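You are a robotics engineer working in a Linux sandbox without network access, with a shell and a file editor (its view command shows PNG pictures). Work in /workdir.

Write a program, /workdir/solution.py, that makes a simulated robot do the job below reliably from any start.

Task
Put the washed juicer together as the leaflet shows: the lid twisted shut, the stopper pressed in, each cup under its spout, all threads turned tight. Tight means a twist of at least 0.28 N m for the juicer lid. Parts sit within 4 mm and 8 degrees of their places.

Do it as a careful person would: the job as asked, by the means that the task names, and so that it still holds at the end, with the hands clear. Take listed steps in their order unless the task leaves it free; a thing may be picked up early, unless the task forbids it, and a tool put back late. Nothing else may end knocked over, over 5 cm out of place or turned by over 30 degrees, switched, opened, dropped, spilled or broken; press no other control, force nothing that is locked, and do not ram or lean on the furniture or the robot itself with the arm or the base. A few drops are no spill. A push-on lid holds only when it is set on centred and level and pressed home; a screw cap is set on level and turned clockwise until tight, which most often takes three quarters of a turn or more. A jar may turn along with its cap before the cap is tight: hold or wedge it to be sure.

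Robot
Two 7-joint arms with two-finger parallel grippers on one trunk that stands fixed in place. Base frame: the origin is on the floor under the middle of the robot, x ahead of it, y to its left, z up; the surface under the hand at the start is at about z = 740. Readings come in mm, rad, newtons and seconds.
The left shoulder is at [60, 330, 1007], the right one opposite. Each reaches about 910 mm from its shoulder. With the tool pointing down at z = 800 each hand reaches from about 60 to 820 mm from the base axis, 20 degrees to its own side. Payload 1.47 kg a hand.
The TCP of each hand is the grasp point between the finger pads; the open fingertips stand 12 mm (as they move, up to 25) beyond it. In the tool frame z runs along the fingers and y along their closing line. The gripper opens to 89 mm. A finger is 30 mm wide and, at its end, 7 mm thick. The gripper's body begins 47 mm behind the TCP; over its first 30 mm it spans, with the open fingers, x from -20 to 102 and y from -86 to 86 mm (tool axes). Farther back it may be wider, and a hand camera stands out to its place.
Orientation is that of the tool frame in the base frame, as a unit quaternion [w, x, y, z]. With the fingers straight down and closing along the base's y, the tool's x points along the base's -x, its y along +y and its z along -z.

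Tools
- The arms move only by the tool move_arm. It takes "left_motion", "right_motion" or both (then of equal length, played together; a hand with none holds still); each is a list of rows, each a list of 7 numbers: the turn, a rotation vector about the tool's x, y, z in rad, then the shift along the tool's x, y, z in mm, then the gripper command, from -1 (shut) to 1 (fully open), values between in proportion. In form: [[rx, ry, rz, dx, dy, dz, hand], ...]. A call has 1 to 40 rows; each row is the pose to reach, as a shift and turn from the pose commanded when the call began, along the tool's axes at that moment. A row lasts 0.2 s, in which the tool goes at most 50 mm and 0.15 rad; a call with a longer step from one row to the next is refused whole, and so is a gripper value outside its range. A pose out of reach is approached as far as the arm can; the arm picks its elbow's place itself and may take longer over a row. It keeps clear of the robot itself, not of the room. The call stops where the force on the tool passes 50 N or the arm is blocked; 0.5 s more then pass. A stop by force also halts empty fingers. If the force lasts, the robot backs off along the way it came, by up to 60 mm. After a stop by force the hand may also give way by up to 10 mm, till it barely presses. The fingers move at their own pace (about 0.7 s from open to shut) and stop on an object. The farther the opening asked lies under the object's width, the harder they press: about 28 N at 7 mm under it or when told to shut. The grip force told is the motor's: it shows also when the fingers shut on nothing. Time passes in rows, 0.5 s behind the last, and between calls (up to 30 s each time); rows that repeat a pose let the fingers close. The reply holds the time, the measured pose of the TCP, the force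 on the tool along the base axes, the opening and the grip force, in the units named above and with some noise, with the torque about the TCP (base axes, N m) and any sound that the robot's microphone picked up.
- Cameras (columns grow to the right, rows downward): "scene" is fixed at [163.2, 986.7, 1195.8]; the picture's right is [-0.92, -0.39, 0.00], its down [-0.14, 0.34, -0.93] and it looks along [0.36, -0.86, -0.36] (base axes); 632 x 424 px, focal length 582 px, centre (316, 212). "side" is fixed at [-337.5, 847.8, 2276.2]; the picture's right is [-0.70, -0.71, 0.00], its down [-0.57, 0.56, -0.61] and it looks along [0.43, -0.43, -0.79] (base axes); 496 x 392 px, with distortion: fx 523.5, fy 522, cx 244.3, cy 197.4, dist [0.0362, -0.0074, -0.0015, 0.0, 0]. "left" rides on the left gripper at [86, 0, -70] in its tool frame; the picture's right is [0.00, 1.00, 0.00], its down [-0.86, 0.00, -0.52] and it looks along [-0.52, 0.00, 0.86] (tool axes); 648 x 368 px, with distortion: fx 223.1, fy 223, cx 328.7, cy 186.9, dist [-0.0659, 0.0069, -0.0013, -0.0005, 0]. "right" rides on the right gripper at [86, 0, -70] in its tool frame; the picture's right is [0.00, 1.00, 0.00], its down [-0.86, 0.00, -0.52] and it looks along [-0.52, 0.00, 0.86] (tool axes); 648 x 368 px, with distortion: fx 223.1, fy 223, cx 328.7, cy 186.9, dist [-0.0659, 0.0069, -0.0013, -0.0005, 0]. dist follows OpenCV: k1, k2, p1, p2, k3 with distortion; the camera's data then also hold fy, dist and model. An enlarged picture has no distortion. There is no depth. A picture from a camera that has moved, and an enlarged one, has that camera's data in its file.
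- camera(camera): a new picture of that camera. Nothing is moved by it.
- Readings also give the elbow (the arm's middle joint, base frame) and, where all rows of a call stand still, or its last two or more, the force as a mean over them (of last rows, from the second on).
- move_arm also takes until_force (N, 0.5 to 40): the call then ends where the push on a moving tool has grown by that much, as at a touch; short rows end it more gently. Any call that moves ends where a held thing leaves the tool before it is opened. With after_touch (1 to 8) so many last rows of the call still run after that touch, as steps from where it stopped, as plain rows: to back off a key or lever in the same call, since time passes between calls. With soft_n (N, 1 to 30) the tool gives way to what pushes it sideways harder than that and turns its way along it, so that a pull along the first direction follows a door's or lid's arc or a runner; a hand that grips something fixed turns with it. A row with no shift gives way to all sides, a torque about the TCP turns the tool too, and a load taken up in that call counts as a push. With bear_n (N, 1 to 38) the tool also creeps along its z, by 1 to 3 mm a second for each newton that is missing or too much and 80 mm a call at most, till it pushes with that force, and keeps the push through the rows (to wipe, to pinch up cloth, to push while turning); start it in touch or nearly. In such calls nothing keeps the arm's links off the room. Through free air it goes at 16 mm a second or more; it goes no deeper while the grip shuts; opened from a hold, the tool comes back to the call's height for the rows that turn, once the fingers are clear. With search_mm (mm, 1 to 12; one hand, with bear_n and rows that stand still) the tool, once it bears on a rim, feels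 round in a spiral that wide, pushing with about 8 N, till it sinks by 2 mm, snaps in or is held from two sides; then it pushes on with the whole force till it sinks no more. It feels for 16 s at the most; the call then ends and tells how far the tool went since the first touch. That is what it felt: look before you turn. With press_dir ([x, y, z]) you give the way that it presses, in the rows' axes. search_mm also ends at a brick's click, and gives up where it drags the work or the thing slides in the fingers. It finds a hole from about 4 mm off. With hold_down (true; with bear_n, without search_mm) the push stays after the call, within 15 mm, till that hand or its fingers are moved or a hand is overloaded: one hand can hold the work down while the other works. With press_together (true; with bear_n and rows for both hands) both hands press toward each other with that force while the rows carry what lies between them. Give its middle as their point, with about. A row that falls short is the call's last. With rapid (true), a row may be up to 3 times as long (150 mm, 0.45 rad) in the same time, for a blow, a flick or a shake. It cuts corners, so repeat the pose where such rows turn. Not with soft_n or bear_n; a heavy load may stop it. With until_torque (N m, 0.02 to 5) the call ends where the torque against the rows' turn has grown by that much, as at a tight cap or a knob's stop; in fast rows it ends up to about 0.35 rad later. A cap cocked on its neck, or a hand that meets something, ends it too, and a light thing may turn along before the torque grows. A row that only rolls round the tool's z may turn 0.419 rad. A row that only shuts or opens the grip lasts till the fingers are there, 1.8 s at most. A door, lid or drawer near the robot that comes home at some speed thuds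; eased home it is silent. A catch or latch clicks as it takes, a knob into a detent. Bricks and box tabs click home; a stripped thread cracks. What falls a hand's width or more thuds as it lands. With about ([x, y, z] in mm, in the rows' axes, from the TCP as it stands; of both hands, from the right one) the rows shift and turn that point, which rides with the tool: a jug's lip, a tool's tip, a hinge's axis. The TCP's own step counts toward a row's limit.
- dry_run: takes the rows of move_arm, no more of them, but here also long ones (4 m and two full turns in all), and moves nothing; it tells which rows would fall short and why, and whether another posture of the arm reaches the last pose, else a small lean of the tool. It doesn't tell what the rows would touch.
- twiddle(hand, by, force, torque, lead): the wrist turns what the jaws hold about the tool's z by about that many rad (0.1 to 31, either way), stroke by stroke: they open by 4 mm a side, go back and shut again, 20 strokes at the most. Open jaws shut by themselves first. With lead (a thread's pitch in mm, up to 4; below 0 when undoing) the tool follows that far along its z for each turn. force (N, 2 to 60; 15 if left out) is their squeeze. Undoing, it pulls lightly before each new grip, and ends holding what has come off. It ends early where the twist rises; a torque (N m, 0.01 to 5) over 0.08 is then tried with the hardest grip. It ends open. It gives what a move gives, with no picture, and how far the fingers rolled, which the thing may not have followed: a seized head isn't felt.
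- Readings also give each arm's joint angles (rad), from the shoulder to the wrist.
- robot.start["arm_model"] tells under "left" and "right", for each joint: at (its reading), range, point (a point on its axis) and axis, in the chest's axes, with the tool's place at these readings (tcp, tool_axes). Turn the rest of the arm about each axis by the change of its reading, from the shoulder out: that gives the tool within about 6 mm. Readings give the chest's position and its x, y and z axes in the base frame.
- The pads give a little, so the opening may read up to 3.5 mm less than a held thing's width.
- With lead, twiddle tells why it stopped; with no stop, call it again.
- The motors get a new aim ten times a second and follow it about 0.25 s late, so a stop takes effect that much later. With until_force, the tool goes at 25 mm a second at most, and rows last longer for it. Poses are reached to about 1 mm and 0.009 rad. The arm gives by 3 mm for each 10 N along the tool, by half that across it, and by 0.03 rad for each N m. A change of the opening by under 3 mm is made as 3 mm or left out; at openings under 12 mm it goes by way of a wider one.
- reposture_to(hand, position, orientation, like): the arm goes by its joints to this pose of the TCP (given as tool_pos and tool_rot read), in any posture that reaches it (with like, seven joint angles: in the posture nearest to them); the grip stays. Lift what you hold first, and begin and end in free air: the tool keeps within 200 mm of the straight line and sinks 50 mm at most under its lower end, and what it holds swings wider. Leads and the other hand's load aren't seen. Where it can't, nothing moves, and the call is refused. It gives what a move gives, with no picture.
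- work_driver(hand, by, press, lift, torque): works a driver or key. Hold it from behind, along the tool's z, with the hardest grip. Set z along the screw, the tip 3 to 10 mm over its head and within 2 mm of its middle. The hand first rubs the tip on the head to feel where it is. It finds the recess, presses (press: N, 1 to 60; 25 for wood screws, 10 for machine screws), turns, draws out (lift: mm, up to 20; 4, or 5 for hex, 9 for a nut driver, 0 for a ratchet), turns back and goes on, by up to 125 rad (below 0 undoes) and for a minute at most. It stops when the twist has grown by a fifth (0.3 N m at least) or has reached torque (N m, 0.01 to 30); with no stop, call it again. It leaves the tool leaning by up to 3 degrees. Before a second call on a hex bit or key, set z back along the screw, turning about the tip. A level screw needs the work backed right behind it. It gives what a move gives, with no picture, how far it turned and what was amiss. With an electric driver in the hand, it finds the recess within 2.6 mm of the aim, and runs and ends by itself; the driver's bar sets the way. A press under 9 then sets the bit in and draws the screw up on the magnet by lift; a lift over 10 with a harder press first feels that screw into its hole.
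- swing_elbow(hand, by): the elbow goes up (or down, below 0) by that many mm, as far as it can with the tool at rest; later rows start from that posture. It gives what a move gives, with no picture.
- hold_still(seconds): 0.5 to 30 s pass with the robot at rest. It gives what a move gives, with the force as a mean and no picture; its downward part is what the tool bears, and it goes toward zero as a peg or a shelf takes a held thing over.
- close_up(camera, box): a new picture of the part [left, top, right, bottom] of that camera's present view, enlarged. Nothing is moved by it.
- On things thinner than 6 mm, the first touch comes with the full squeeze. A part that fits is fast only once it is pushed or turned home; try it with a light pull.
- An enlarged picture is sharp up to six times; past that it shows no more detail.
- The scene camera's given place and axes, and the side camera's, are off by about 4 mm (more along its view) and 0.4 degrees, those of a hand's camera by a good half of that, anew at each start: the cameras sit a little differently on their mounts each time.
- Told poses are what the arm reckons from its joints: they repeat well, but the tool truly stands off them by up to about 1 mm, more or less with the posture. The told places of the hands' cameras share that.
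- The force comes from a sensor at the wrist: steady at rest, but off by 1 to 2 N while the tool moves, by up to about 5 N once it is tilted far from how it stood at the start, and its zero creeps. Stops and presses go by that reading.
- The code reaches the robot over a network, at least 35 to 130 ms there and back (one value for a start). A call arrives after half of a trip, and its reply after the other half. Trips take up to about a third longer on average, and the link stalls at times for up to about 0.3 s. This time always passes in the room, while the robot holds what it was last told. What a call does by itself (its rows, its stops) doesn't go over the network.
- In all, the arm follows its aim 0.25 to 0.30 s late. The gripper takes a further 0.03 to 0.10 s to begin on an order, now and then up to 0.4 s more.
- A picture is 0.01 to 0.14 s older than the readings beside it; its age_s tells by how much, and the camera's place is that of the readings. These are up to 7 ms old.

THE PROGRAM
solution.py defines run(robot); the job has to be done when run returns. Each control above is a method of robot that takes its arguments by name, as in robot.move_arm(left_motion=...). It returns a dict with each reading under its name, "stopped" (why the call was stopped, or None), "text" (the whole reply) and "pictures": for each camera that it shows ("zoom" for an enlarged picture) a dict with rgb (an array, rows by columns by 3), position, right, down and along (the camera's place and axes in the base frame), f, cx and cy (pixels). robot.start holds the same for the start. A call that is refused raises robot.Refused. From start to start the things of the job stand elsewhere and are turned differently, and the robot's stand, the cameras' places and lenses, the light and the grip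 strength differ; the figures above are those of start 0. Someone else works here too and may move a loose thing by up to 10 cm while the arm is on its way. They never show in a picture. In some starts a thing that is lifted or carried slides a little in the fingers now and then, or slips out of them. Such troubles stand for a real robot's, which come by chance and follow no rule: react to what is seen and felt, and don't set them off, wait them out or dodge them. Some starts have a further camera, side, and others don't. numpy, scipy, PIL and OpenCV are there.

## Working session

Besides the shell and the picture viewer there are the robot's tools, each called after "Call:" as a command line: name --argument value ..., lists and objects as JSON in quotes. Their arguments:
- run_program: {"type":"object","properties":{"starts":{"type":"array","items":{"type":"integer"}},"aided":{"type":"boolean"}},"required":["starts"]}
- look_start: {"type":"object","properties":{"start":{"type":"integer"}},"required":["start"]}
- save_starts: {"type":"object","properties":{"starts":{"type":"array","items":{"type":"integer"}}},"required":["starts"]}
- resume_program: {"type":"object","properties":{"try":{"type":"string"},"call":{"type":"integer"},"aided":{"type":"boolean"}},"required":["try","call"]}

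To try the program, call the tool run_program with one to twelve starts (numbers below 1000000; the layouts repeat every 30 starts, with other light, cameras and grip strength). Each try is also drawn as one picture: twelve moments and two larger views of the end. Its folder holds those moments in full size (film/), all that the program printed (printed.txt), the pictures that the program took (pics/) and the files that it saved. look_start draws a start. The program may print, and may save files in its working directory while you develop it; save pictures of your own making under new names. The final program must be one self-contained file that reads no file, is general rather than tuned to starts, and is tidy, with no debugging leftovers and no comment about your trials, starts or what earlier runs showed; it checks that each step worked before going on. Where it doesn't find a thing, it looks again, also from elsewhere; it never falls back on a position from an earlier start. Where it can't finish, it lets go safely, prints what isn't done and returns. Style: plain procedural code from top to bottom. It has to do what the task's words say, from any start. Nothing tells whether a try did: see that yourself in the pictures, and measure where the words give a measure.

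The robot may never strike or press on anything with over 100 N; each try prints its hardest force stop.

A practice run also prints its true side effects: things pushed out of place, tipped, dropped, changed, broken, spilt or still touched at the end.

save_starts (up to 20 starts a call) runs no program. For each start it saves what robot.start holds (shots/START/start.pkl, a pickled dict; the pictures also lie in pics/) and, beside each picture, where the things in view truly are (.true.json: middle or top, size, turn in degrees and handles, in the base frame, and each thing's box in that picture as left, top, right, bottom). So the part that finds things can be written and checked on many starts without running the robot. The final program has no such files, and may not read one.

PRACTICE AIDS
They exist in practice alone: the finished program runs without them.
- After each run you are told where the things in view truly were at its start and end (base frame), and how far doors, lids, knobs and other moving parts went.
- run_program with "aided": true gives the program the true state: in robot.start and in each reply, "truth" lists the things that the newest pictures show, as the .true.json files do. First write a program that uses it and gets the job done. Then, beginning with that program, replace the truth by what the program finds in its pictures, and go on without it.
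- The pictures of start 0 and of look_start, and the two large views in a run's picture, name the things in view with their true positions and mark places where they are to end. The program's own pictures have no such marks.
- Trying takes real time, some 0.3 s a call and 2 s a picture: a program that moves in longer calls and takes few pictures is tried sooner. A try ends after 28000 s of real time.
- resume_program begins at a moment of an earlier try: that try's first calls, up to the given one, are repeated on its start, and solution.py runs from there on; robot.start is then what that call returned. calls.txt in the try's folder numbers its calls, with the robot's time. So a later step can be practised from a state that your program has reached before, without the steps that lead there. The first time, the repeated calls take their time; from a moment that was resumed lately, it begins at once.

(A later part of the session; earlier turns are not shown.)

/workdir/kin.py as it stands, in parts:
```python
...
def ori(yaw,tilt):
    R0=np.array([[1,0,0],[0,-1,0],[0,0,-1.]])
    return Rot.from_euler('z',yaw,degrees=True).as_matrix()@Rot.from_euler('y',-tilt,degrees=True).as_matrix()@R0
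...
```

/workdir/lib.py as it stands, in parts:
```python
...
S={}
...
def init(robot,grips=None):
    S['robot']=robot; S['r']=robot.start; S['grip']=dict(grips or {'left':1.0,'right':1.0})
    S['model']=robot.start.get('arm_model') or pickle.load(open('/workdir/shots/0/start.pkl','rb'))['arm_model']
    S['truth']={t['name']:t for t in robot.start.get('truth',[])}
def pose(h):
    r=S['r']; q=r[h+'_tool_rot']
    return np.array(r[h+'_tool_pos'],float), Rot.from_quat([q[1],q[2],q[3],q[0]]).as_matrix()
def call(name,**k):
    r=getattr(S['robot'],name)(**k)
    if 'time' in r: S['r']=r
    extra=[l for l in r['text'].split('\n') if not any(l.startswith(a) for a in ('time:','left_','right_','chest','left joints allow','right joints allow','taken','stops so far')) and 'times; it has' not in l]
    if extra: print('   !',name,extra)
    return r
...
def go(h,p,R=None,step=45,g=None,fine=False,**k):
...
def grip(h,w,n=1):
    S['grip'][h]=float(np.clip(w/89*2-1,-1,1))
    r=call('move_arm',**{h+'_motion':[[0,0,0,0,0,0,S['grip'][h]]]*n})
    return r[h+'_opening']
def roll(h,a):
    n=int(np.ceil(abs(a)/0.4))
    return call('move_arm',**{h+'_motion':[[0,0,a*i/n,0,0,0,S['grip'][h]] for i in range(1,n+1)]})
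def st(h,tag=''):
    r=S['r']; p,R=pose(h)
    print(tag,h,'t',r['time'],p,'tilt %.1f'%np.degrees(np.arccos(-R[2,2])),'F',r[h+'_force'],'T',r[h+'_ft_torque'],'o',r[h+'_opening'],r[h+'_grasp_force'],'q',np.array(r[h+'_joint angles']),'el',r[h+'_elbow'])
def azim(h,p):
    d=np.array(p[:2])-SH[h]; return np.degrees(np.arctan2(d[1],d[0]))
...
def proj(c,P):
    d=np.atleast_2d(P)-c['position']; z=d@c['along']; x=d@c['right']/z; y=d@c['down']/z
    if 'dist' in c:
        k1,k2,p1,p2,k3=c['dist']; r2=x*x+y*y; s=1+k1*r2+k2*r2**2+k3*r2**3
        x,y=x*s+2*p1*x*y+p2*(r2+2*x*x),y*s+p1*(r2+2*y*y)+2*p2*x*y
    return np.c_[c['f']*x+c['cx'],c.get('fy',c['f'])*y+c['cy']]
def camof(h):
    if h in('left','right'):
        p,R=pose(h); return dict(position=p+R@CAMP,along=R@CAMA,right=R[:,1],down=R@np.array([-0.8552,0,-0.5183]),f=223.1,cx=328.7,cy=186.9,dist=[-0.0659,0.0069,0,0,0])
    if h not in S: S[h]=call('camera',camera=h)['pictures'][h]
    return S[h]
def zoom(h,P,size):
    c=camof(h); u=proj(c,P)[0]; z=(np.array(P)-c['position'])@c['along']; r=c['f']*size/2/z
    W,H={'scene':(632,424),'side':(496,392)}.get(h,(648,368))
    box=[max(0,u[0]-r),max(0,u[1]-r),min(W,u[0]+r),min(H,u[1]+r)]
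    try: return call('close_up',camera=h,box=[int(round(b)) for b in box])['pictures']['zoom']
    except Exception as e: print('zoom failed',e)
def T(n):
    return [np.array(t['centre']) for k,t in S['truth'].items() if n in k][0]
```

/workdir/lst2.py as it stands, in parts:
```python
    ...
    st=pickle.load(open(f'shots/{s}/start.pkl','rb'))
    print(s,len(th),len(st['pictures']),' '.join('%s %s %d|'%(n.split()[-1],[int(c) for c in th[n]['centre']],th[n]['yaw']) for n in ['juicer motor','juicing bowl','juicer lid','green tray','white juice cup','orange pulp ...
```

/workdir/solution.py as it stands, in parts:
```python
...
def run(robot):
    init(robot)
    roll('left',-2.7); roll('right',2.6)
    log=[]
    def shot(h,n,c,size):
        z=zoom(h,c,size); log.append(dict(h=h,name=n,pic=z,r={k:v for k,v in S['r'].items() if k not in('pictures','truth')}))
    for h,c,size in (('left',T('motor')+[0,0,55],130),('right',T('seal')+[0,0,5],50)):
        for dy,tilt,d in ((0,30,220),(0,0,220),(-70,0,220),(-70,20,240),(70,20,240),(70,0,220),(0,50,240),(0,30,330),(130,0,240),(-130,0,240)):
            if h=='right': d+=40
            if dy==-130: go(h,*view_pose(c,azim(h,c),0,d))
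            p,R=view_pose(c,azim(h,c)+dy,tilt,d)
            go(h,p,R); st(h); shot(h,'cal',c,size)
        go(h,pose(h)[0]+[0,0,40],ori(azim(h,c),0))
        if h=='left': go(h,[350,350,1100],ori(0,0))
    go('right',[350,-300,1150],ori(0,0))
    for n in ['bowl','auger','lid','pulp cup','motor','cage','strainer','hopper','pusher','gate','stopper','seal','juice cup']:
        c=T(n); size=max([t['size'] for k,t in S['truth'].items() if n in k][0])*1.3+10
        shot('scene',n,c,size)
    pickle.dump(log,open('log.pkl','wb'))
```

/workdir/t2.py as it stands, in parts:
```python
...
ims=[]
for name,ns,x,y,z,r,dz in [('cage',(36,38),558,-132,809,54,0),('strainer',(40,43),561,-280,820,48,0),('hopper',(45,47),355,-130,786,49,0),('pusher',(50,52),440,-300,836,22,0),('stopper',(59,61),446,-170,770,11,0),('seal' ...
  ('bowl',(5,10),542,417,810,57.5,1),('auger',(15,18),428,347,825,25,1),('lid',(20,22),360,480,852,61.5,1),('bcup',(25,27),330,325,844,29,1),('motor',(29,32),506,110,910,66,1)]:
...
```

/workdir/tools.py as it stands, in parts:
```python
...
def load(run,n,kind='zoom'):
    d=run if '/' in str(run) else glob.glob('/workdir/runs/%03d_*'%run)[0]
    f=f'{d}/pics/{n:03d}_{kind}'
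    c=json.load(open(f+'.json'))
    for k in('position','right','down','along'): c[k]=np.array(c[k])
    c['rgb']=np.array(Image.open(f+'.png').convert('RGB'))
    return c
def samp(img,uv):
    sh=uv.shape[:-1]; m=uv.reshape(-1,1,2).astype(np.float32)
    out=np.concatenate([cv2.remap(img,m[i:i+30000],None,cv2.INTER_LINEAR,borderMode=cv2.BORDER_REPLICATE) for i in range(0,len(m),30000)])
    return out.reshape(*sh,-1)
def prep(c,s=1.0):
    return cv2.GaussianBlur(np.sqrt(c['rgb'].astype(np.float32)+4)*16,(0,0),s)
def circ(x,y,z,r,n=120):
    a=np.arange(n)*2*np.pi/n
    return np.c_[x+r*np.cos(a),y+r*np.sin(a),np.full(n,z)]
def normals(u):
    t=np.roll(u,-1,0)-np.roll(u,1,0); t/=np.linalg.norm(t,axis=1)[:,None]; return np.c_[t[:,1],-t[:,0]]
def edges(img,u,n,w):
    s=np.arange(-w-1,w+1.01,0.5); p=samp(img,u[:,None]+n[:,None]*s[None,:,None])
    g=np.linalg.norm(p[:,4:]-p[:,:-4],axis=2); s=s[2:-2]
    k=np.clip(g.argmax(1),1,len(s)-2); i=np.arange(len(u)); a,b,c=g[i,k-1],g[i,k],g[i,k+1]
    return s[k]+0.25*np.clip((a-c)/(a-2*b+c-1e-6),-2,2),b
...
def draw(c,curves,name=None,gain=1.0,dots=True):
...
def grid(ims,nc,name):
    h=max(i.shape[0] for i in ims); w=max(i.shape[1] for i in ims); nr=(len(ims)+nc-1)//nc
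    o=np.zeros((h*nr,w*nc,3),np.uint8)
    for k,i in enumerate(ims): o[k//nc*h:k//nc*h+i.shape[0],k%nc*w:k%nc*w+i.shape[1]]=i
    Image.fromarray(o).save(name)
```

View /workdir/m.png

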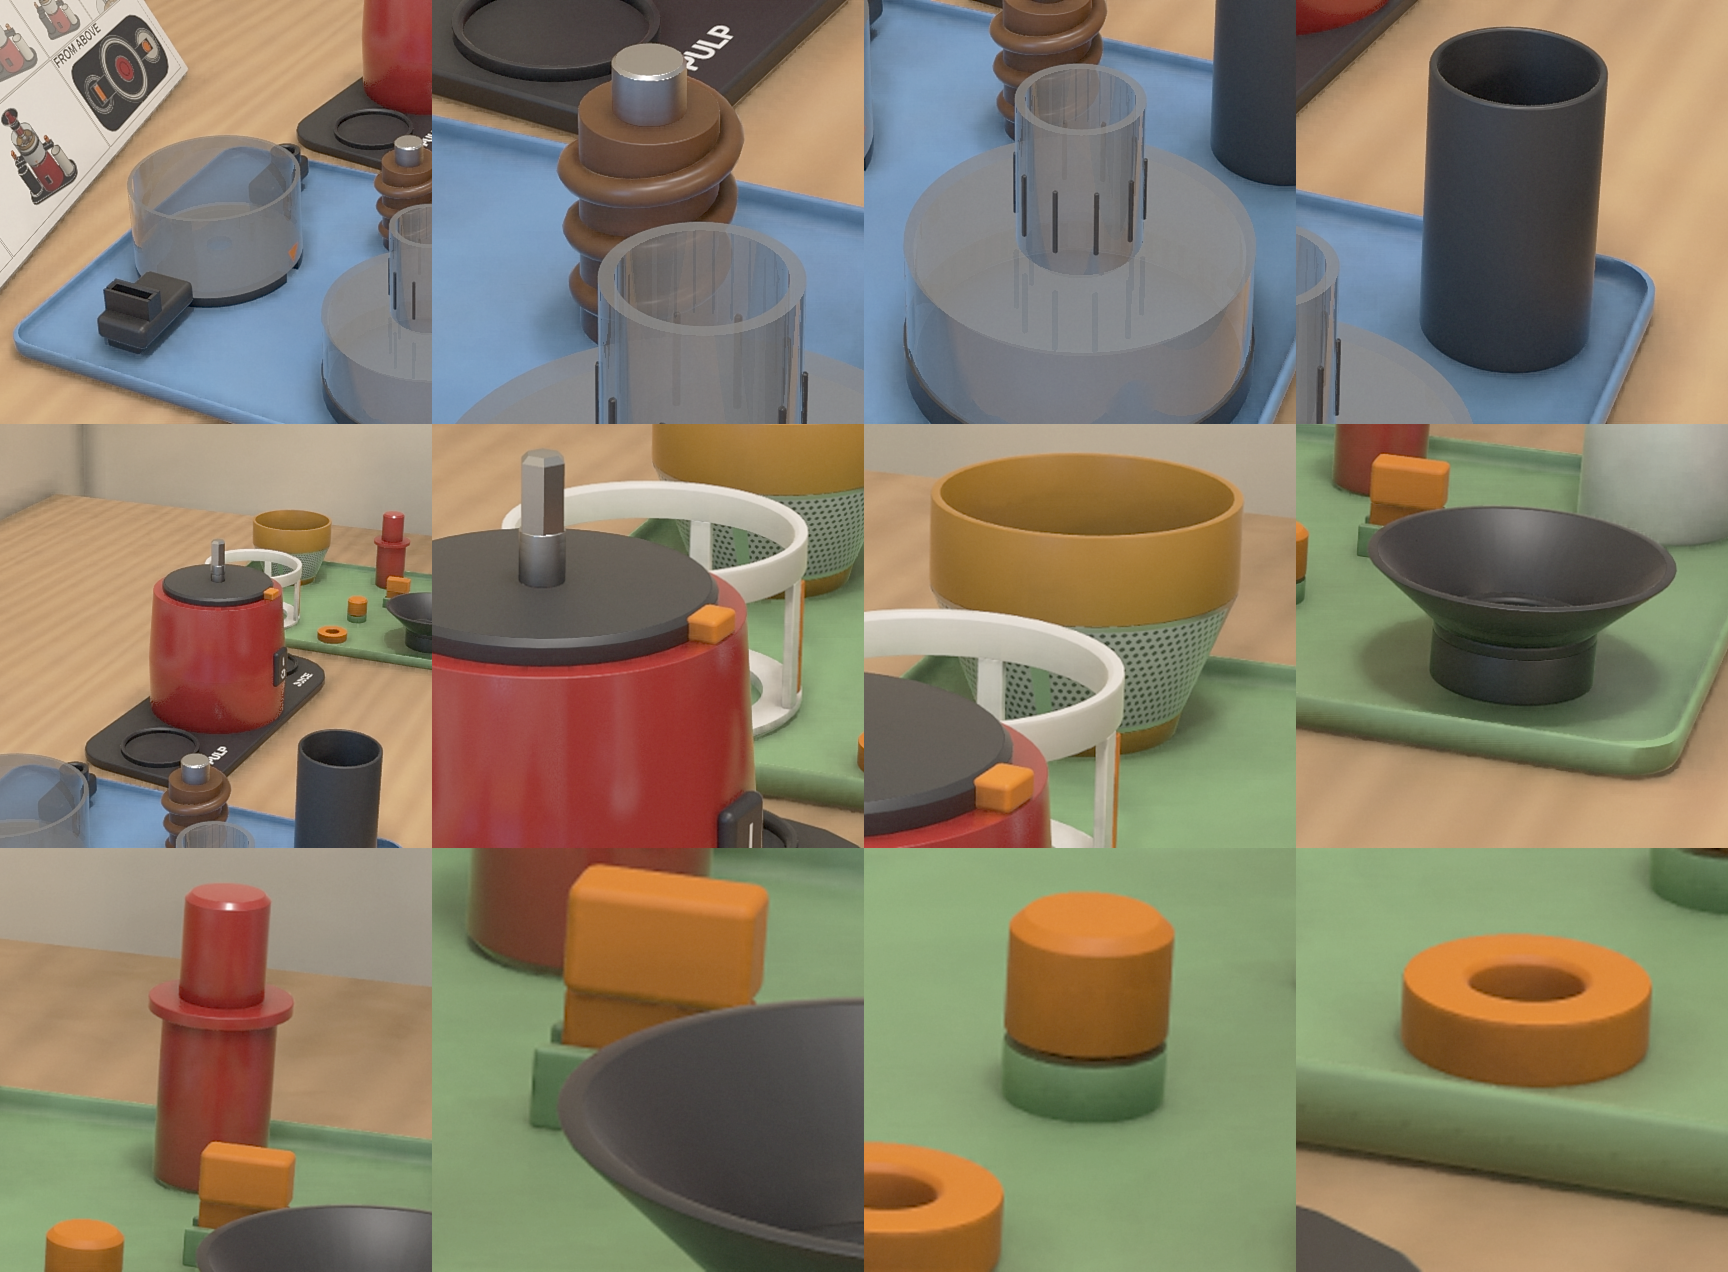

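```bash
cd /workdir; cat >> tools.py <<'E'
def corr(c,e):
    e=np.array(e,float)
    B=np.c_[c['right'],c['down'],c['along']]; d=dict(c); d['position']=c['position']+B@e[:3]; B=B@rot(e[3:]/1000)
    d['right'],d['down'],d['along']=B.T; return d
def rect(c,o,ex,ey,xr,yr,s,gain=1.6,step=10):
    xs=np.arange(xr[0],xr[1],1/s); ys=np.arange(yr[1],yr[0],-1/s)
    P=np.array(o,float)+xs[None,:,None]*np.array(ex)+ys[:,None,None]*np.array(ey)
    im=samp(c['rgb'].astype(np.float32),proj(c,P.reshape(-1,3)).reshape(len(ys),len(xs),2))
    im=np.clip(255*(im/255)**(1/gain),0,255).astype(np.uint8).copy()
    if step:
        ov=im.copy()
        for x in range(int(np.ceil(xr[0]/step))*step,int(xr[1]),step):
            a=int(round((x-xr[0])*s)); cv2.line(ov,(a,0),(a,len(ys)),(255,255,255),1); cv2.putText(im,str(x),(a+1,10),0,0.33,(255,255,0),1)
        for y in range(int(np.ceil(yr[0]/step))*step,int(yr[1]),step):
            b=int(round((yr[1]-y)*s)); cv2.line(ov,(0,b),(len(xs),b),(255,255,255),1); cv2.putText(im,str(y),(1,b-2),0,0.33,(255,255,0),1)
        im=cv2.addWeighted(im,0.72,ov,0.28,0)
    return im
def sideview(c,x,y,z0,R,H,s):
    d=np.r_[x,y,0]-c['position']*[1,1,0]; d/=np.linalg.norm(d); ex=np.array([d[1],-d[0],0])
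    return rect(c,[x,y,z0],ex,[0,0,1],(-R,R),(-15,H),s)
E
cat > t4.py <<'E'
from tools import *
import pickle,sys
log=pickle.load(open('runs/006_start0/log.pkl','rb'))
L={l['name']:l['pic'] for l in log if l['h']=='scene'}
# calibrate the scene camera on known rims
K=[('pulp cup',330,325,844,29),('juice cup',336,-300,844,29),('strainer',561,-280,820,48),('hopper',355,-130,786,49),('seal',456,-105,753,16),('auger',428,347,825,9),('lid',360,480,852,20.5),('bowl',542,417,810,57.5)]
e=np.zeros(6)
for w in (30,20,12,8,5,3):
    obs=[]
    for k in K:
        c=corr(L[k[0]],e); u=proj(c,circ(*k[1:])); n=normals(u); d,b=edges(prep(c),u,n,w); obs.append((u+n*d[:,None],n))
    s=least_squares(lambda q:np.concatenate([((proj(corr(L[k[0]],q),circ(*k[1:]))-o)*n).sum(1) for k,(o,n) in zip(K,obs)]+[q/5]),e,loss='cauchy',f_scale=w/3); e=s.x
print(e)
ims=[]
for n,x,y,z0,R,H,s in [('auger',428,347,744,40,95,5),('lid',360,480,744,68,120,4),('cage',506,110,870,65,50,4.2),('strainer',561,-280,744,55,95,5),('hopper',355,-130,744,55,60,5),('pusher',440,-300,744,35,100,4.7),('stopper',446,-170,744,20,35,10),('gate',413,-227,744,22,45,9)]:
    ims.append(sideview(corr(L[n],e),x,y,z0,R,H,s))
grid(ims,4,'m.png')
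E
python3 t4.py
```

```text
[ 5.46 -0.45 -4.46 -5.89 -5.79  0.32]
```

View /workdir/m.png

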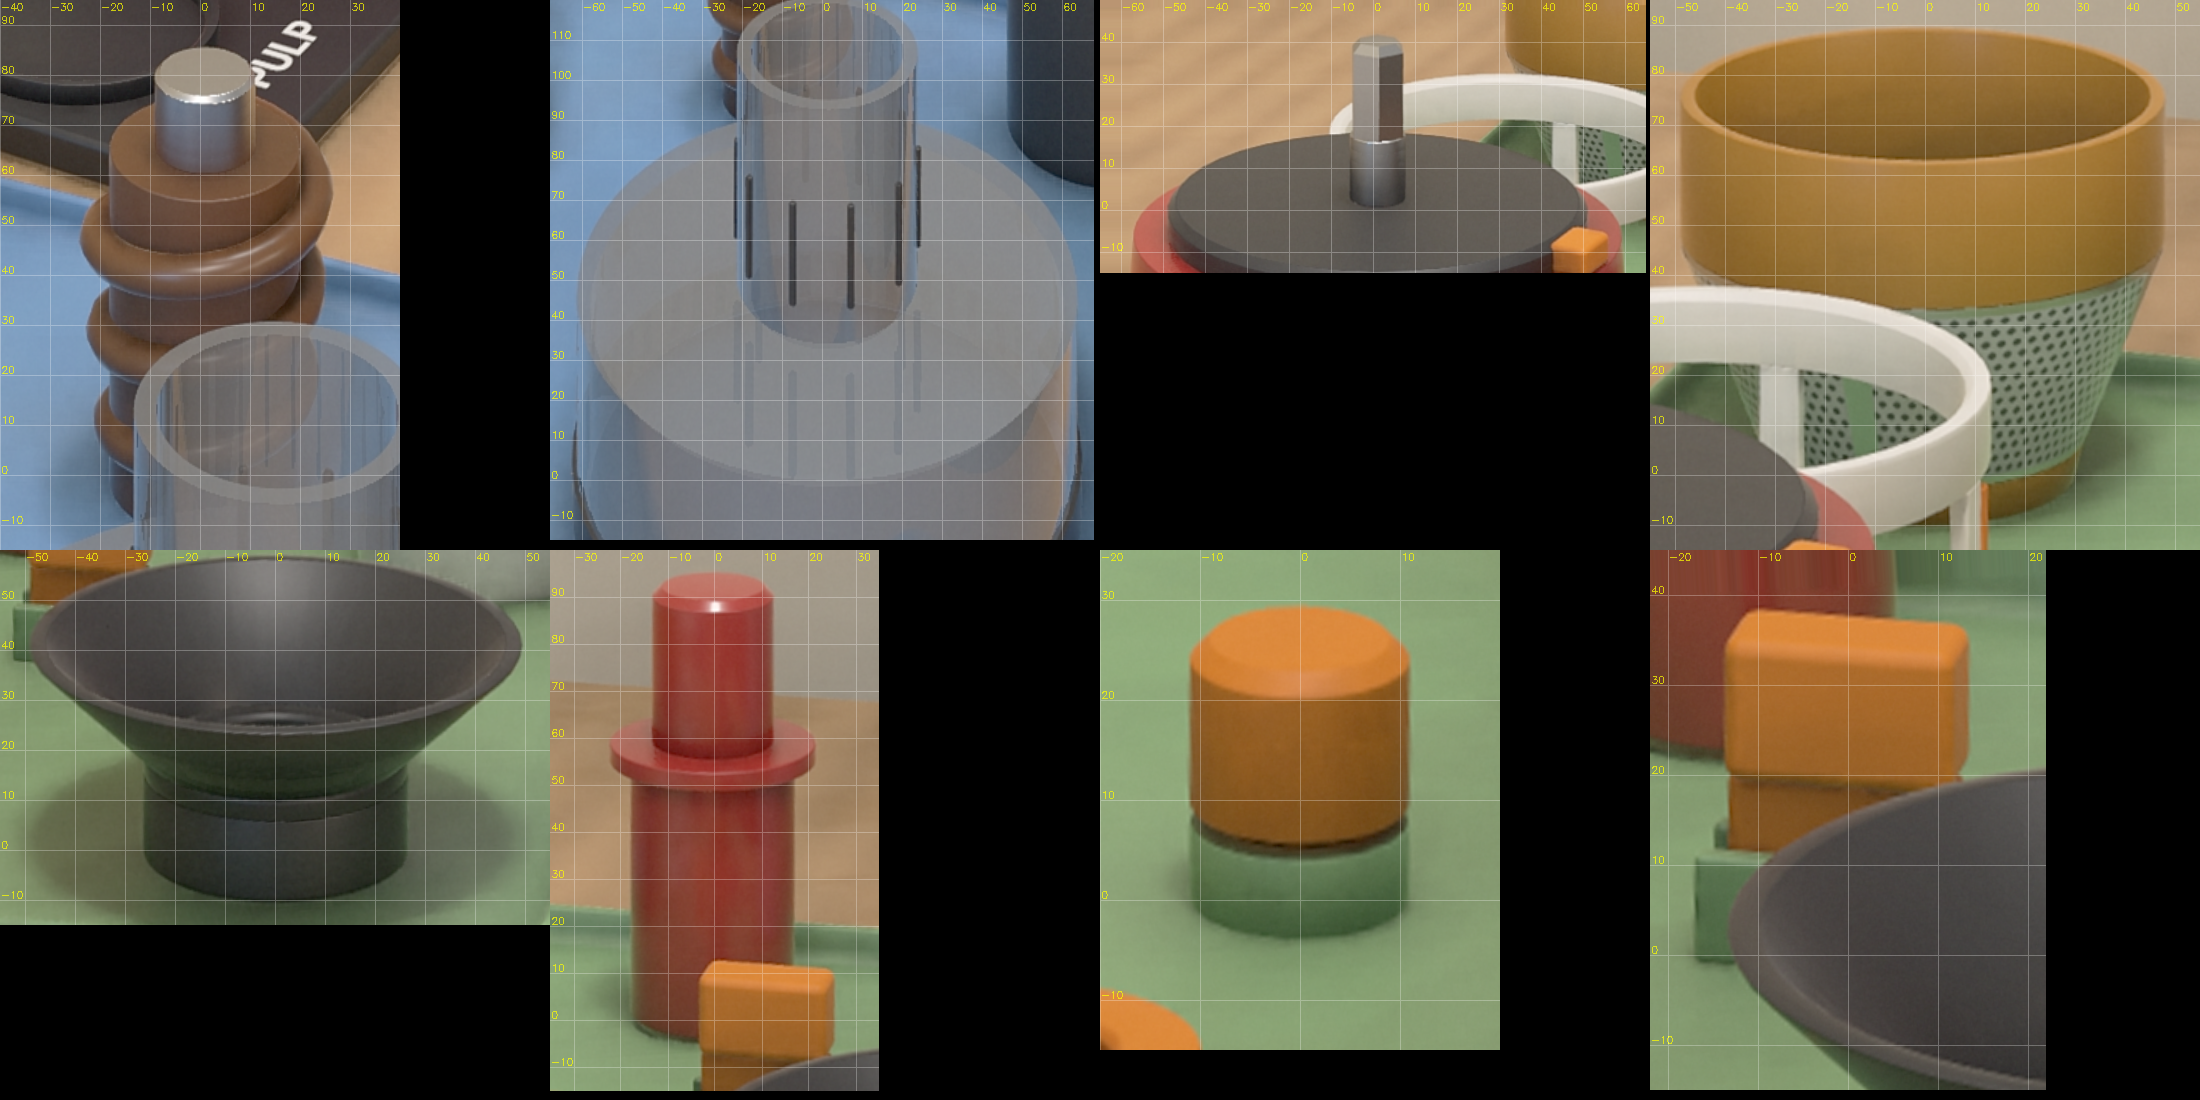

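```bash
cd /workdir; cat >> tools.py <<'E'
def fitm(cs,p,ws=(10,6,3,2)):
    p=np.array(p,float); ims=[prep(c) for c in cs]
    for w in ws:
        obs=[]
        for c,img in zip(cs,ims):
            u=proj(c,circ(*p)); n=normals(u); d,b=edges(img,u,n,w); obs.append((u+n*d[:,None],n))
        s=least_squares(lambda q:np.concatenate([((proj(c,circ(*q))-e)*n).sum(1) for c,(e,n) in zip(cs,obs)]),p,loss='cauchy',f_scale=max(.4,w/5)); p=s.x
    return p,round(np.median(np.abs(s.fun)),2)
E
cat > t5.py <<'E'
from tools import *
eL=[1.65,-0.94,-4.34,-0.24,0.84,7.41]; eR=[-1.6,0.6,6.56,-1.87,3.59,-0.7]
ims=[]
for n,y,z in ((6,315,774),(11,315,774),(7,519,774),(12,519,774)):
    c=corr(load(5,n),eL); ims.append(rect(c,[542,417,z],[0,-1,0],[1,0,0],(50,125) if y<400 else (-125,-50),(-30,30),6,2.2))
for n in (8,13):
    c=corr(load(5,n),eL); ims.append(rect(c,[542,417,752],[0,-1,0],[1,0,0],(-20,55),(-30,30),6,1.2))
import pickle
log=pickle.load(open('runs/006_start0/log.pkl','rb'))
L={l['name']:l['pic'] for l in log if l['h']=='scene'}
c=corr(L['bowl'],[5.46,-0.45,-4.46,-5.89,-5.79,0.32])
ims.append(sideview(c,542,517,744,35,45,6))
a=np.radians(-96); ex=np.array([np.cos(a),np.sin(a),0]); ey=np.array([-ex[1],ex[0],0])
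ims.append(rect(corr(load(5,29),eL),[506,110,748],ex,ey,(-150,-50),(-70,50),4,2.2))
grid(ims,4,'m.png')
print(fitm([corr(load(5,n),eL) for n in (6,11)],[542,315,774,12]))
print(fitm([corr(load(5,n),eL) for n in (6,11)],[542,315,774,8]))
print(fitm([corr(load(5,n),eL) for n in (8,13)],[542,417,752,8.5]))
print(fitm([corr(load(5,n),eL) for n in (5,10)],[542,417,810,57.5],(3,2)))
print(fitm([corr(load(5,n),eL) for n in (5,10)],[542,417,810,55],(2,1)))
E
python3 t5.py
```

```text
(array([541.57, 316.07, 772.9 ,  11.85]), np.float64(0.82))
(array([541.56, 317.26, 775.71,   8.85]), np.float64(0.23))
(array([542.15, 417.5 , 756.63,   8.98]), np.float64(0.33))
(array([542.33, 417.7 , 810.43,  58.23]), np.float64(0.19))
(array([542.31, 417.69, 810.67,  55.11]), np.float64(0.13))
```

View /workdir/m.png

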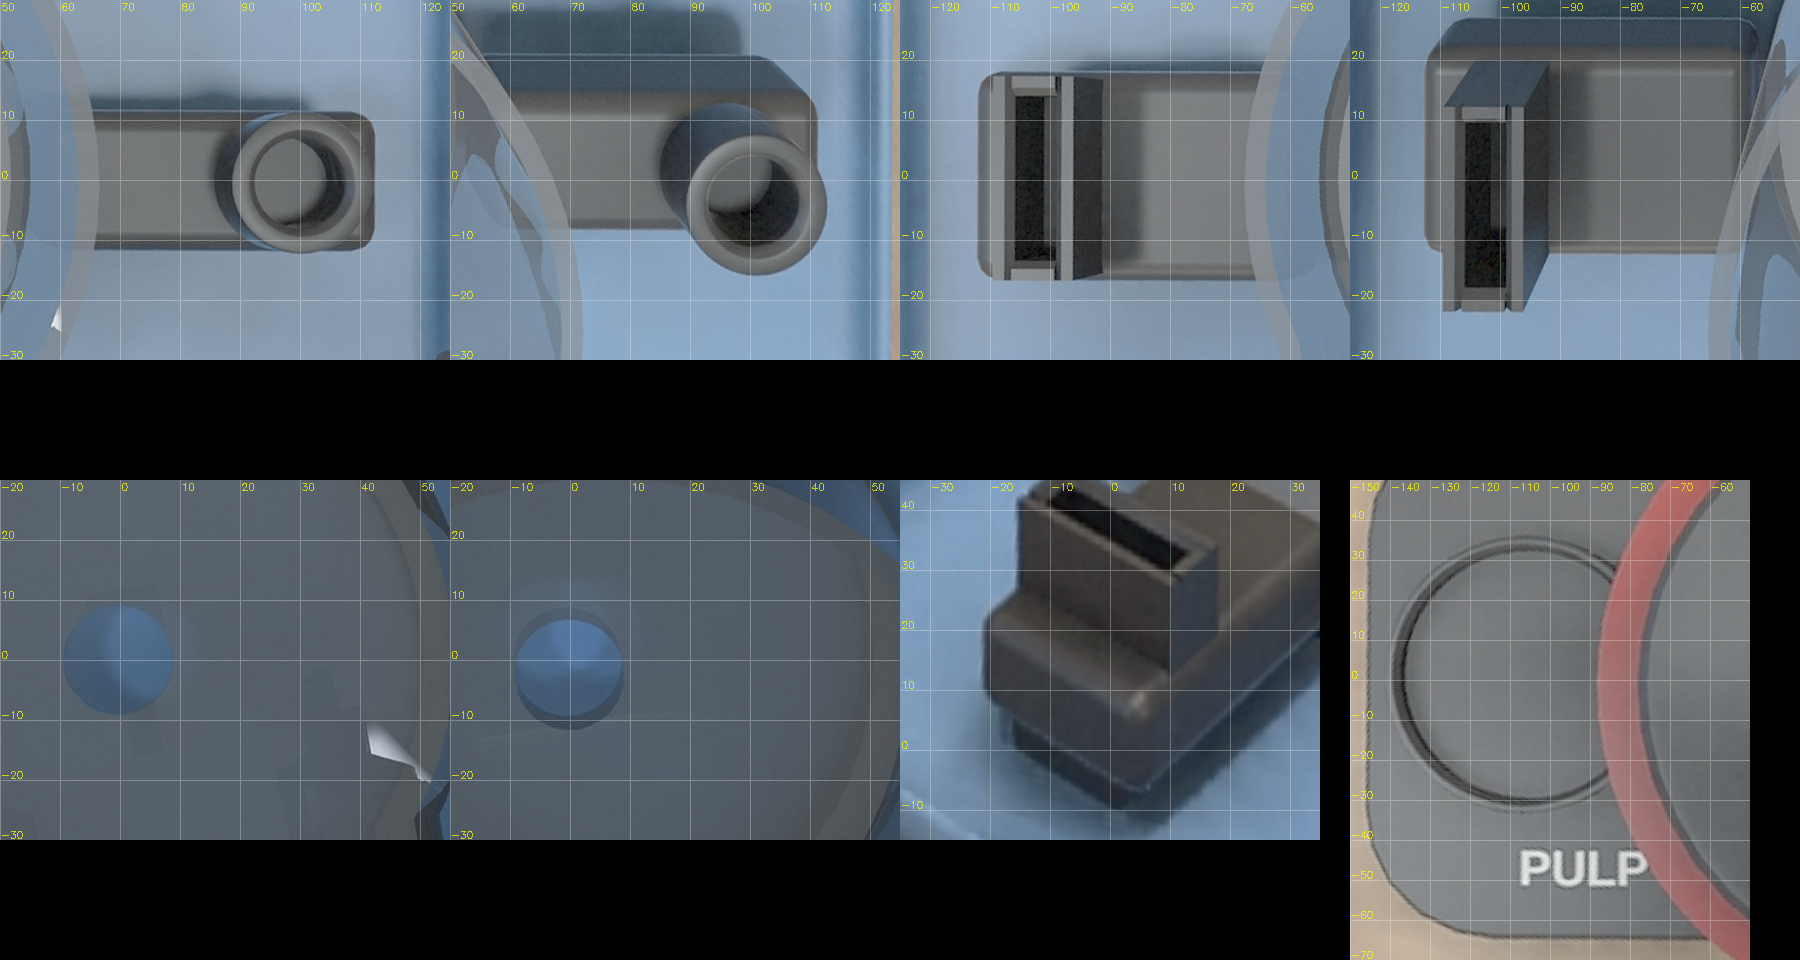

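```bash
cd /workdir; cat >> lib.py <<'E'
def tip(w): return 12+np.sqrt(55**2-(w/2-9)**2)-42
UP=np.array([0,0,1.])
def hd(a): a=np.radians(a); return np.array([np.cos(a),np.sin(a),0])
def truth(n):
    return [t for k,t in S['truth'].items() if n in k][0]
def refresh(cam='scene'):
    r=call('camera',camera=cam)
    for t in r['truth']: S['truth'][t['name']]=t
def show(n,cam='scene'):
    refresh(cam); t=truth(n); print('   TRUE',n,t['centre'],t['size'],t['yaw'],t['tilt'],t['foot_top_z'])
def down(h,d,f=4,step=4,**k):
    p,R=pose(h); r=go(h,p-UP*d,R,step=step,until_force=f,**k); st(h,'down'); return r
def up(h,d,step=30):
    p,R=pose(h); return go(h,p+UP*d,R,step=step)
def press(h,n,search=None,rows=8,**k):
    R=pose(h)[1]
    if search: k['search_mm']=search
    r=call('move_arm',**{h+'_motion':[[0,0,0,0,0,0,S['grip'][h]]]*rows},bear_n=n,press_dir=[float(v) for v in R.T@-UP],**k); st(h,'press'); return r
E
cat > solution.py <<'E'
import sys; sys.path.insert(0,'/workdir')
from lib import *
def run(robot):
    init(robot)
    roll('left',-2.7); roll('right',2.6)
    log=[]
    P=np.array([430,400,1000.]); c=camof('scene'); d=P-c['position']; yaw=np.degrees(np.arctan2(d[1],d[0]))
    go('left',P,ori(yaw,0),fine=True)
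    for w in (89,58,32,10):
        grip('left',w); log.append((pose('left'),S['r']['left_opening'],zoom('scene',P+UP*50,220),call('camera',camera='left')['pictures']['left']))
    go('left',P,ori(yaw+90,0),fine=True)
    log.append((pose('left'),S['r']['left_opening'],zoom('scene',P+UP*50,300),None))
    pickle.dump(log,open('log.pkl','wb'))
    M=T('motor'); my=truth('motor')['yaw']+90
    for h,n,s in (('left','pulp cup',1),('right','juice cup',-1)):
        c=T(n); R=ori(azim(h,c),0)
        go(h,[c[0],c[1],950],R,g=1); go(h,[c[0],c[1],835],R,fine=True); print(grip(h,0)); up(h,110); st(h)
        q=M+hd(my+90)*105*s; R=ori(my+90*s,0)
        go(h,[q[0],q[1],945],R); go(h,[q[0],q[1],855],R,fine=True); down(h,25); grip(h,70); up(h,110); show(n)
        go(h,[380,-330 if s<0 else 330,1050],ori(0,0),g=1)
    h='left'; c=T('bowl'); by=truth('bowl')['yaw']+90
    q=c+hd(by+90)*56; R=ori(by,10)
    go(h,[q[0],q[1],880],R); grip(h,25); go(h,[q[0],q[1],810],R,fine=True); print(grip(h,0)); up(h,175); st(h); show('bowl'); zoom('scene',T('bowl'),260)
    call('camera',camera=h)
    q=M+hd(my+90)*56; R=ori(my,10)
    go(h,[q[0],q[1],985],R,fine=True); show('bowl'); down(h,70); show('bowl'); press(h,10); show('bowl'); press(h,20); show('bowl'); zoom('scene',T('bowl'),260)
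    grip(h,25); up(h,60); show('bowl'); show('motor')
E
```

```text
(no output)
```

Call:
run_program --starts '[0]' --aided true

```text
start 0: the program ran to its end; ended at 86 s after 77 calls; force stops 0; side effects: none; picture: runs/007_start0/film.png
truly, at the start (base frame, mm): juicer motor middle [506.0, 110.0, 825.0], turned -96.0 degrees; black pulp cup middle [330.0, 325.0, 794.0], turned -90.0 degrees; white juice cup middle [336.0, -300.0, 794.0], turned -90.0 degrees; juicing bowl middle [542.0, 417.0, 777.0], turned -90.0 degrees; orange shaft seal middle [456.0, -105.0, 748.0], turned -90.0 degrees; white wiper cage middle [558.0, -132.0, 776.0], turned -90.0 degrees; juicer strainer middle [561.0, -280.0, 782.0], turned -90.0 degrees; brown auger middle [428.0, 347.0, 784.0], turned -90.0 degrees; black hopper middle [355.0, -130.0, 765.0], turned -90.0 degrees; red pusher middle [440.0, -300.0, 790.0], turned -90.0 degrees; orange pulp gate middle [413.0, -227.0, 762.0], turned -90.0 degrees; juicer lid middle [360.0, 480.0, 798.0], turned -90.0 degrees; orange juice stopper middle [446.0, -170.0, 757.0], turned -90.0 degrees; blue tray middle [450.0, 417.0, 746.0], turned -90.0 degrees; green tray middle [458.0, -205.0, 748.0], turned -90.0 degrees
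truly, at the end (base frame, mm): juicer motor middle [506.0, 110.0, 825.0], turned -96.0 degrees; black pulp cup middle [516.0, 214.0, 800.0], turned -5.0 degrees; white juice cup middle [495.0, 6.0, 800.0], turned 168.0 degrees; juicing bowl middle [509.0, 110.0, 902.0], turned -94.0 degrees; orange shaft seal middle [456.0, -105.0, 748.0], turned -90.0 degrees; white wiper cage middle [558.0, -132.0, 776.0], turned -90.0 degrees; juicer strainer middle [561.0, -280.0, 782.0], turned -90.0 degrees; brown auger middle [428.0, 347.0, 784.0], turned -90.0 degrees; black hopper middle [355.0, -130.0, 765.0], turned -90.0 degrees; red pusher middle [440.0, -300.0, 790.0], turned -90.0 degrees; orange pulp gate middle [413.0, -227.0, 762.0], turned -90.0 degrees; juicer lid middle [360.0, 480.0, 798.0], turned -90.0 degrees; orange juice stopper middle [446.0, -170.0, 757.0], turned -90.0 degrees; green tray middle [458.0, -205.0, 748.0], turned -90.0 degrees; blue tray middle [450.0, 417.0, 746.0], turned -90.0 degrees; juicer leaflet middle [785.0, 384.0, 873.0], turned -77.0 degrees
1.14  0.06] el [-88.0, 350.0, 1264.1]
   ! move_arm ["stopped in row 6 (left hand): the force on the tool changed by as much as was asked; the commanded pose now lies on the row's line, as far along as the tool got"]
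down left t 33.6 [517.1 214.5 841.3] tilt 0.2 F [-0.2, 0.0, 0.3] T [0.02, -0.03, 0.0] o 55.9 27.6 q [-0.    0.19  0.25  2.2  -0.07  0.76  1.76] el [166.2, 316.8, 1285.1]
   TRUE pulp cup [516.0, 214.0, 800.0] [58.0, 58.0, 100.0] -5.0 0 [750.0, 850.0]
57.1
 right t 46.9 [ 336.  -300.6  945. ] tilt 0.4 F [0.2, -0.1, -0.9] T [0.02, 0.05, 0.01] o 57.1 28.2 q [ 0.28 -0.67 -0.16  2.68 -0.1   1.13  0.09] el [-75.2, -378.1, 1267.9]
   ! move_arm ["stopped in row 6 (right hand): the force on the tool changed by as much as was asked; the commanded pose now lies on the row's line, as far along as the tool got"]
down right t 54.8 [494.7   5.8 840.7] tilt 0.4 F [-0.1, 0.1, -0.5] T [-0.02, -0.01, 0.0] o 57.1 28.2 q [ 0.4   0.42  0.29  1.88 -0.14  0.85  2.43] el [208.0, -252.0, 1253.0]
   TRUE juice cup [495.0, 6.0, 800.0] [58.0, 58.0, 100.0] 168.0 0 [750.0, 850.0]
5.3
 left t 70.0 [541.2 473.2 985.7] tilt 10.1 F [-0.1, -0.1, -1.4] T [0.1, 0.01, -0.02] o 5.3 27.0 q [-0.03 -0.02 -0.28  2.06  0.06  0.94 -0.34] el [103.0, 346.0, 1301.2]
   TRUE bowl [544.0, 417.0, 953.0] [230.0, 115.0, 66.0] -88.0 0 [919.0, 987.0]
   TRUE bowl [508.0, 110.0, 952.0] [230.0, 115.0, 66.0] -93.0 0 [918.0, 986.0]
   ! move_arm ["stopped in row 14 (left hand): the force on the tool changed by as much as was asked; the commanded pose now lies on the row's line, as far along as the tool got"]
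down left t 77.8 [511.3 165.5 937.4] tilt 10.2 F [-0.1, -0.1, -1.1] T [0.12, 0.0, -0.01] o 5.3 27.2 q [ 0.24 -0.04  0.12  2.23 -0.06  0.78  0.3 ] el [96.1, 314.9, 1301.9]
   TRUE bowl [508.0, 110.0, 905.0] [230.0, 115.0, 66.0] -93.0 1 [870.0, 940.0]
press left t 80.2 [513.  166.2 934.6] tilt 9.9 F [0.0, 2.3, 7.9] T [-0.1, 0.42, -0.11] o 5.3 26.7 q [ 0.24 -0.04  0.12  2.23 -0.04  0.78  0.28] el [99.0, 314.1, 1302.0]
   TRUE bowl [509.0, 110.0, 904.0] [230.0, 115.0, 66.0] -93.0 3 [865.0, 942.0]
press left t 82.6 [513.9 166.9 931.6] tilt 10.8 F [-4.3, 5.2, 18.3] T [-0.21, 0.33, -0.07] o 5.5 27.3 q [ 0.24 -0.04  0.12  2.24 -0.04  0.75  0.28] el [99.0, 314.1, 1302.0]
   TRUE bowl [509.0, 110.0, 902.0] [230.0, 115.0, 66.0] -93.0 4 [861.0, 943.0]
   TRUE bowl [509.0, 110.0, 902.0] [230.0, 115.0, 66.0] -94.0 4 [864.0, 939.0]
   TRUE motor [506.0, 110.0, 825.0] [290.0, 132.0, 170.0] -96.0 0 [740.0, 910.0]
```

```bash
cd /workdir; d=$(ls -d runs/* | tail -1); cat $d/printed.txt | cut -c1-200; cat > t6.py <<'E'
from tools import *
import pickle,sys
log=pickle.load(open(sys.argv[1]+'/log.pkl','rb'))
ims=[]
for k,((p,R),o,c,_) in enumerate(log):
    c=corr(c,[5.46,-0.45,-4.46,-5.89,-5.79,0.32]); print(o)
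    ims.append(rect(c,p,R[:,1] if k<4 else R[:,0],-R[:,2],(-95,95) if k<4 else (-60,130),(-35,150),3,2.2))
ims.append(draw(log[2][3],[],gain=1.6)[:,40:610])
grid(ims,3,'m.png')
E
python3 t6.py $d
```

```text
55.9
 left t 26.0 [329.8 324.3 944.6] tilt 0.3 F [-0.1, 0.3, -0.6] T [-0.04, -0.02, -0.01] o 55.9 27.9 q [ 0.11 -0.7  -0.08  2.7  -0.06  1.14  0.06] el [-88.0, 350.0, 1264.1]
   ! move_arm ["stopped in row 6 (left hand): the force on the tool changed by as much as was asked; the commanded pose now lies on the row's line, as far along as the tool got"]
down left t 33.6 [517.1 214.5 841.3] tilt 0.2 F [-0.2, 0.0, 0.3] T [0.02, -0.03, 0.0] o 55.9 27.6 q [-0.    0.19  0.25  2.2  -0.07  0.76  1.76] el [166.2, 316.8, 1285.1]
   TRUE pulp cup [516.0, 214.0, 800.0] [58.0, 58.0, 100.0] -5.0 0 [750.0, 850.0]
57.1
 right t 46.9 [ 336.  -300.6  945. ] tilt 0.4 F [0.2, -0.1, -0.9] T [0.02, 0.05, 0.01] o 57.1 28.2 q [ 0.28 -0.67 -0.16  2.68 -0.1   1.13  0.09] el [-75.2, -378.1, 1267.9]
   ! move_arm ["stopped in row 6 (right hand): the force on the tool changed by as much as was asked; the commanded pose now lies on the row's line, as far along as the tool got"]
down right t 54.8 [494.7   5.8 840.7] tilt 0.4 F [-0.1, 0.1, -0.5] T [-0.02, -0.01, 0.0] o 57.1 28.2 q [ 0.4   0.42  0.29  1.88 -0.14  0.85  2.43] el [208.0, -252.0, 1253.0]
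   TRUE juice cup [495.0, 6.0, 800.0] [58.0, 58.0, 100.0] 168.0 0 [750.0, 850.0]
5.3
 left t 70.0 [541.2 473.2 985.7] tilt 10.1 F [-0.1, -0.1, -1.4] T [0.1, 0.01, -0.02] o 5.3 27.0 q [-0.03 -0.02 -0.28  2.06  0.06  0.94 -0.34] el [103.0, 346.0, 1301.2]
   TRUE bowl [544.0, 417.0, 953.0] [230.0, 115.0, 66.0] -88.0 0 [919.0, 987.0]
   TRUE bowl [508.0, 110.0, 952.0] [230.0, 115.0, 66.0] -93.0 0 [918.0, 986.0]
   ! move_arm ["stopped in row 14 (left hand): the force on the tool changed by as much as was asked; the commanded pose now lies on the row's line, as far along as the tool got"]
down left t 77.8 [511.3 165.5 937.4] tilt 10.2 F [-0.1, -0.1, -1.1] T [0.12, 0.0, -0.01] o 5.3 27.2 q [ 0.24 -0.04  0.12  2.23 -0.06  0.78  0.3 ] el [96.1, 314.9, 1301.9]
   TRUE bowl [508.0, 110.0, 905.0] [230.0, 115.0, 66.0] -93.0 1 [870.0, 940.0]
press left t 80.2 [513.  166.2 934.6] tilt 9.9 F [0.0, 2.3, 7.9] T [-0.1, 0.42, -0.11] o 5.3 26.7 q [ 0.24 -0.04  0.12  2.23 -0.04  0.78  0.28] el [99.0, 314.1, 1302.0]
   TRUE bowl [509.0, 110.0, 904.0] [230.0, 115.0, 66.0] -93.0 3 [865.0, 942.0]
press left t 82.6 [513.9 166.9 931.6] tilt 10.8 F [-4.3, 5.2, 18.3] T [-0.21, 0.33, -0.07] o 5.5 27.3 q [ 0.24 -0.04  0.12  2.24 -0.04  0.75  0.28] el [99.0, 314.1, 1302.0]
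   TRUE bowl [509.0, 110.0, 902.0] [230.0, 115.0, 66.0] -93.0 4 [861.0, 943.0]
   TRUE bowl [509.0, 110.0, 902.0] [230.0, 115.0, 66.0] -94.0 4 [864.0, 939.0]
   TRUE motor [506.0, 110.0, 825.0] [290.0, 132.0, 170.0] -96.0 0 [740.0, 910.0]
88.8
58.1
31.9
10.1
10.1
```

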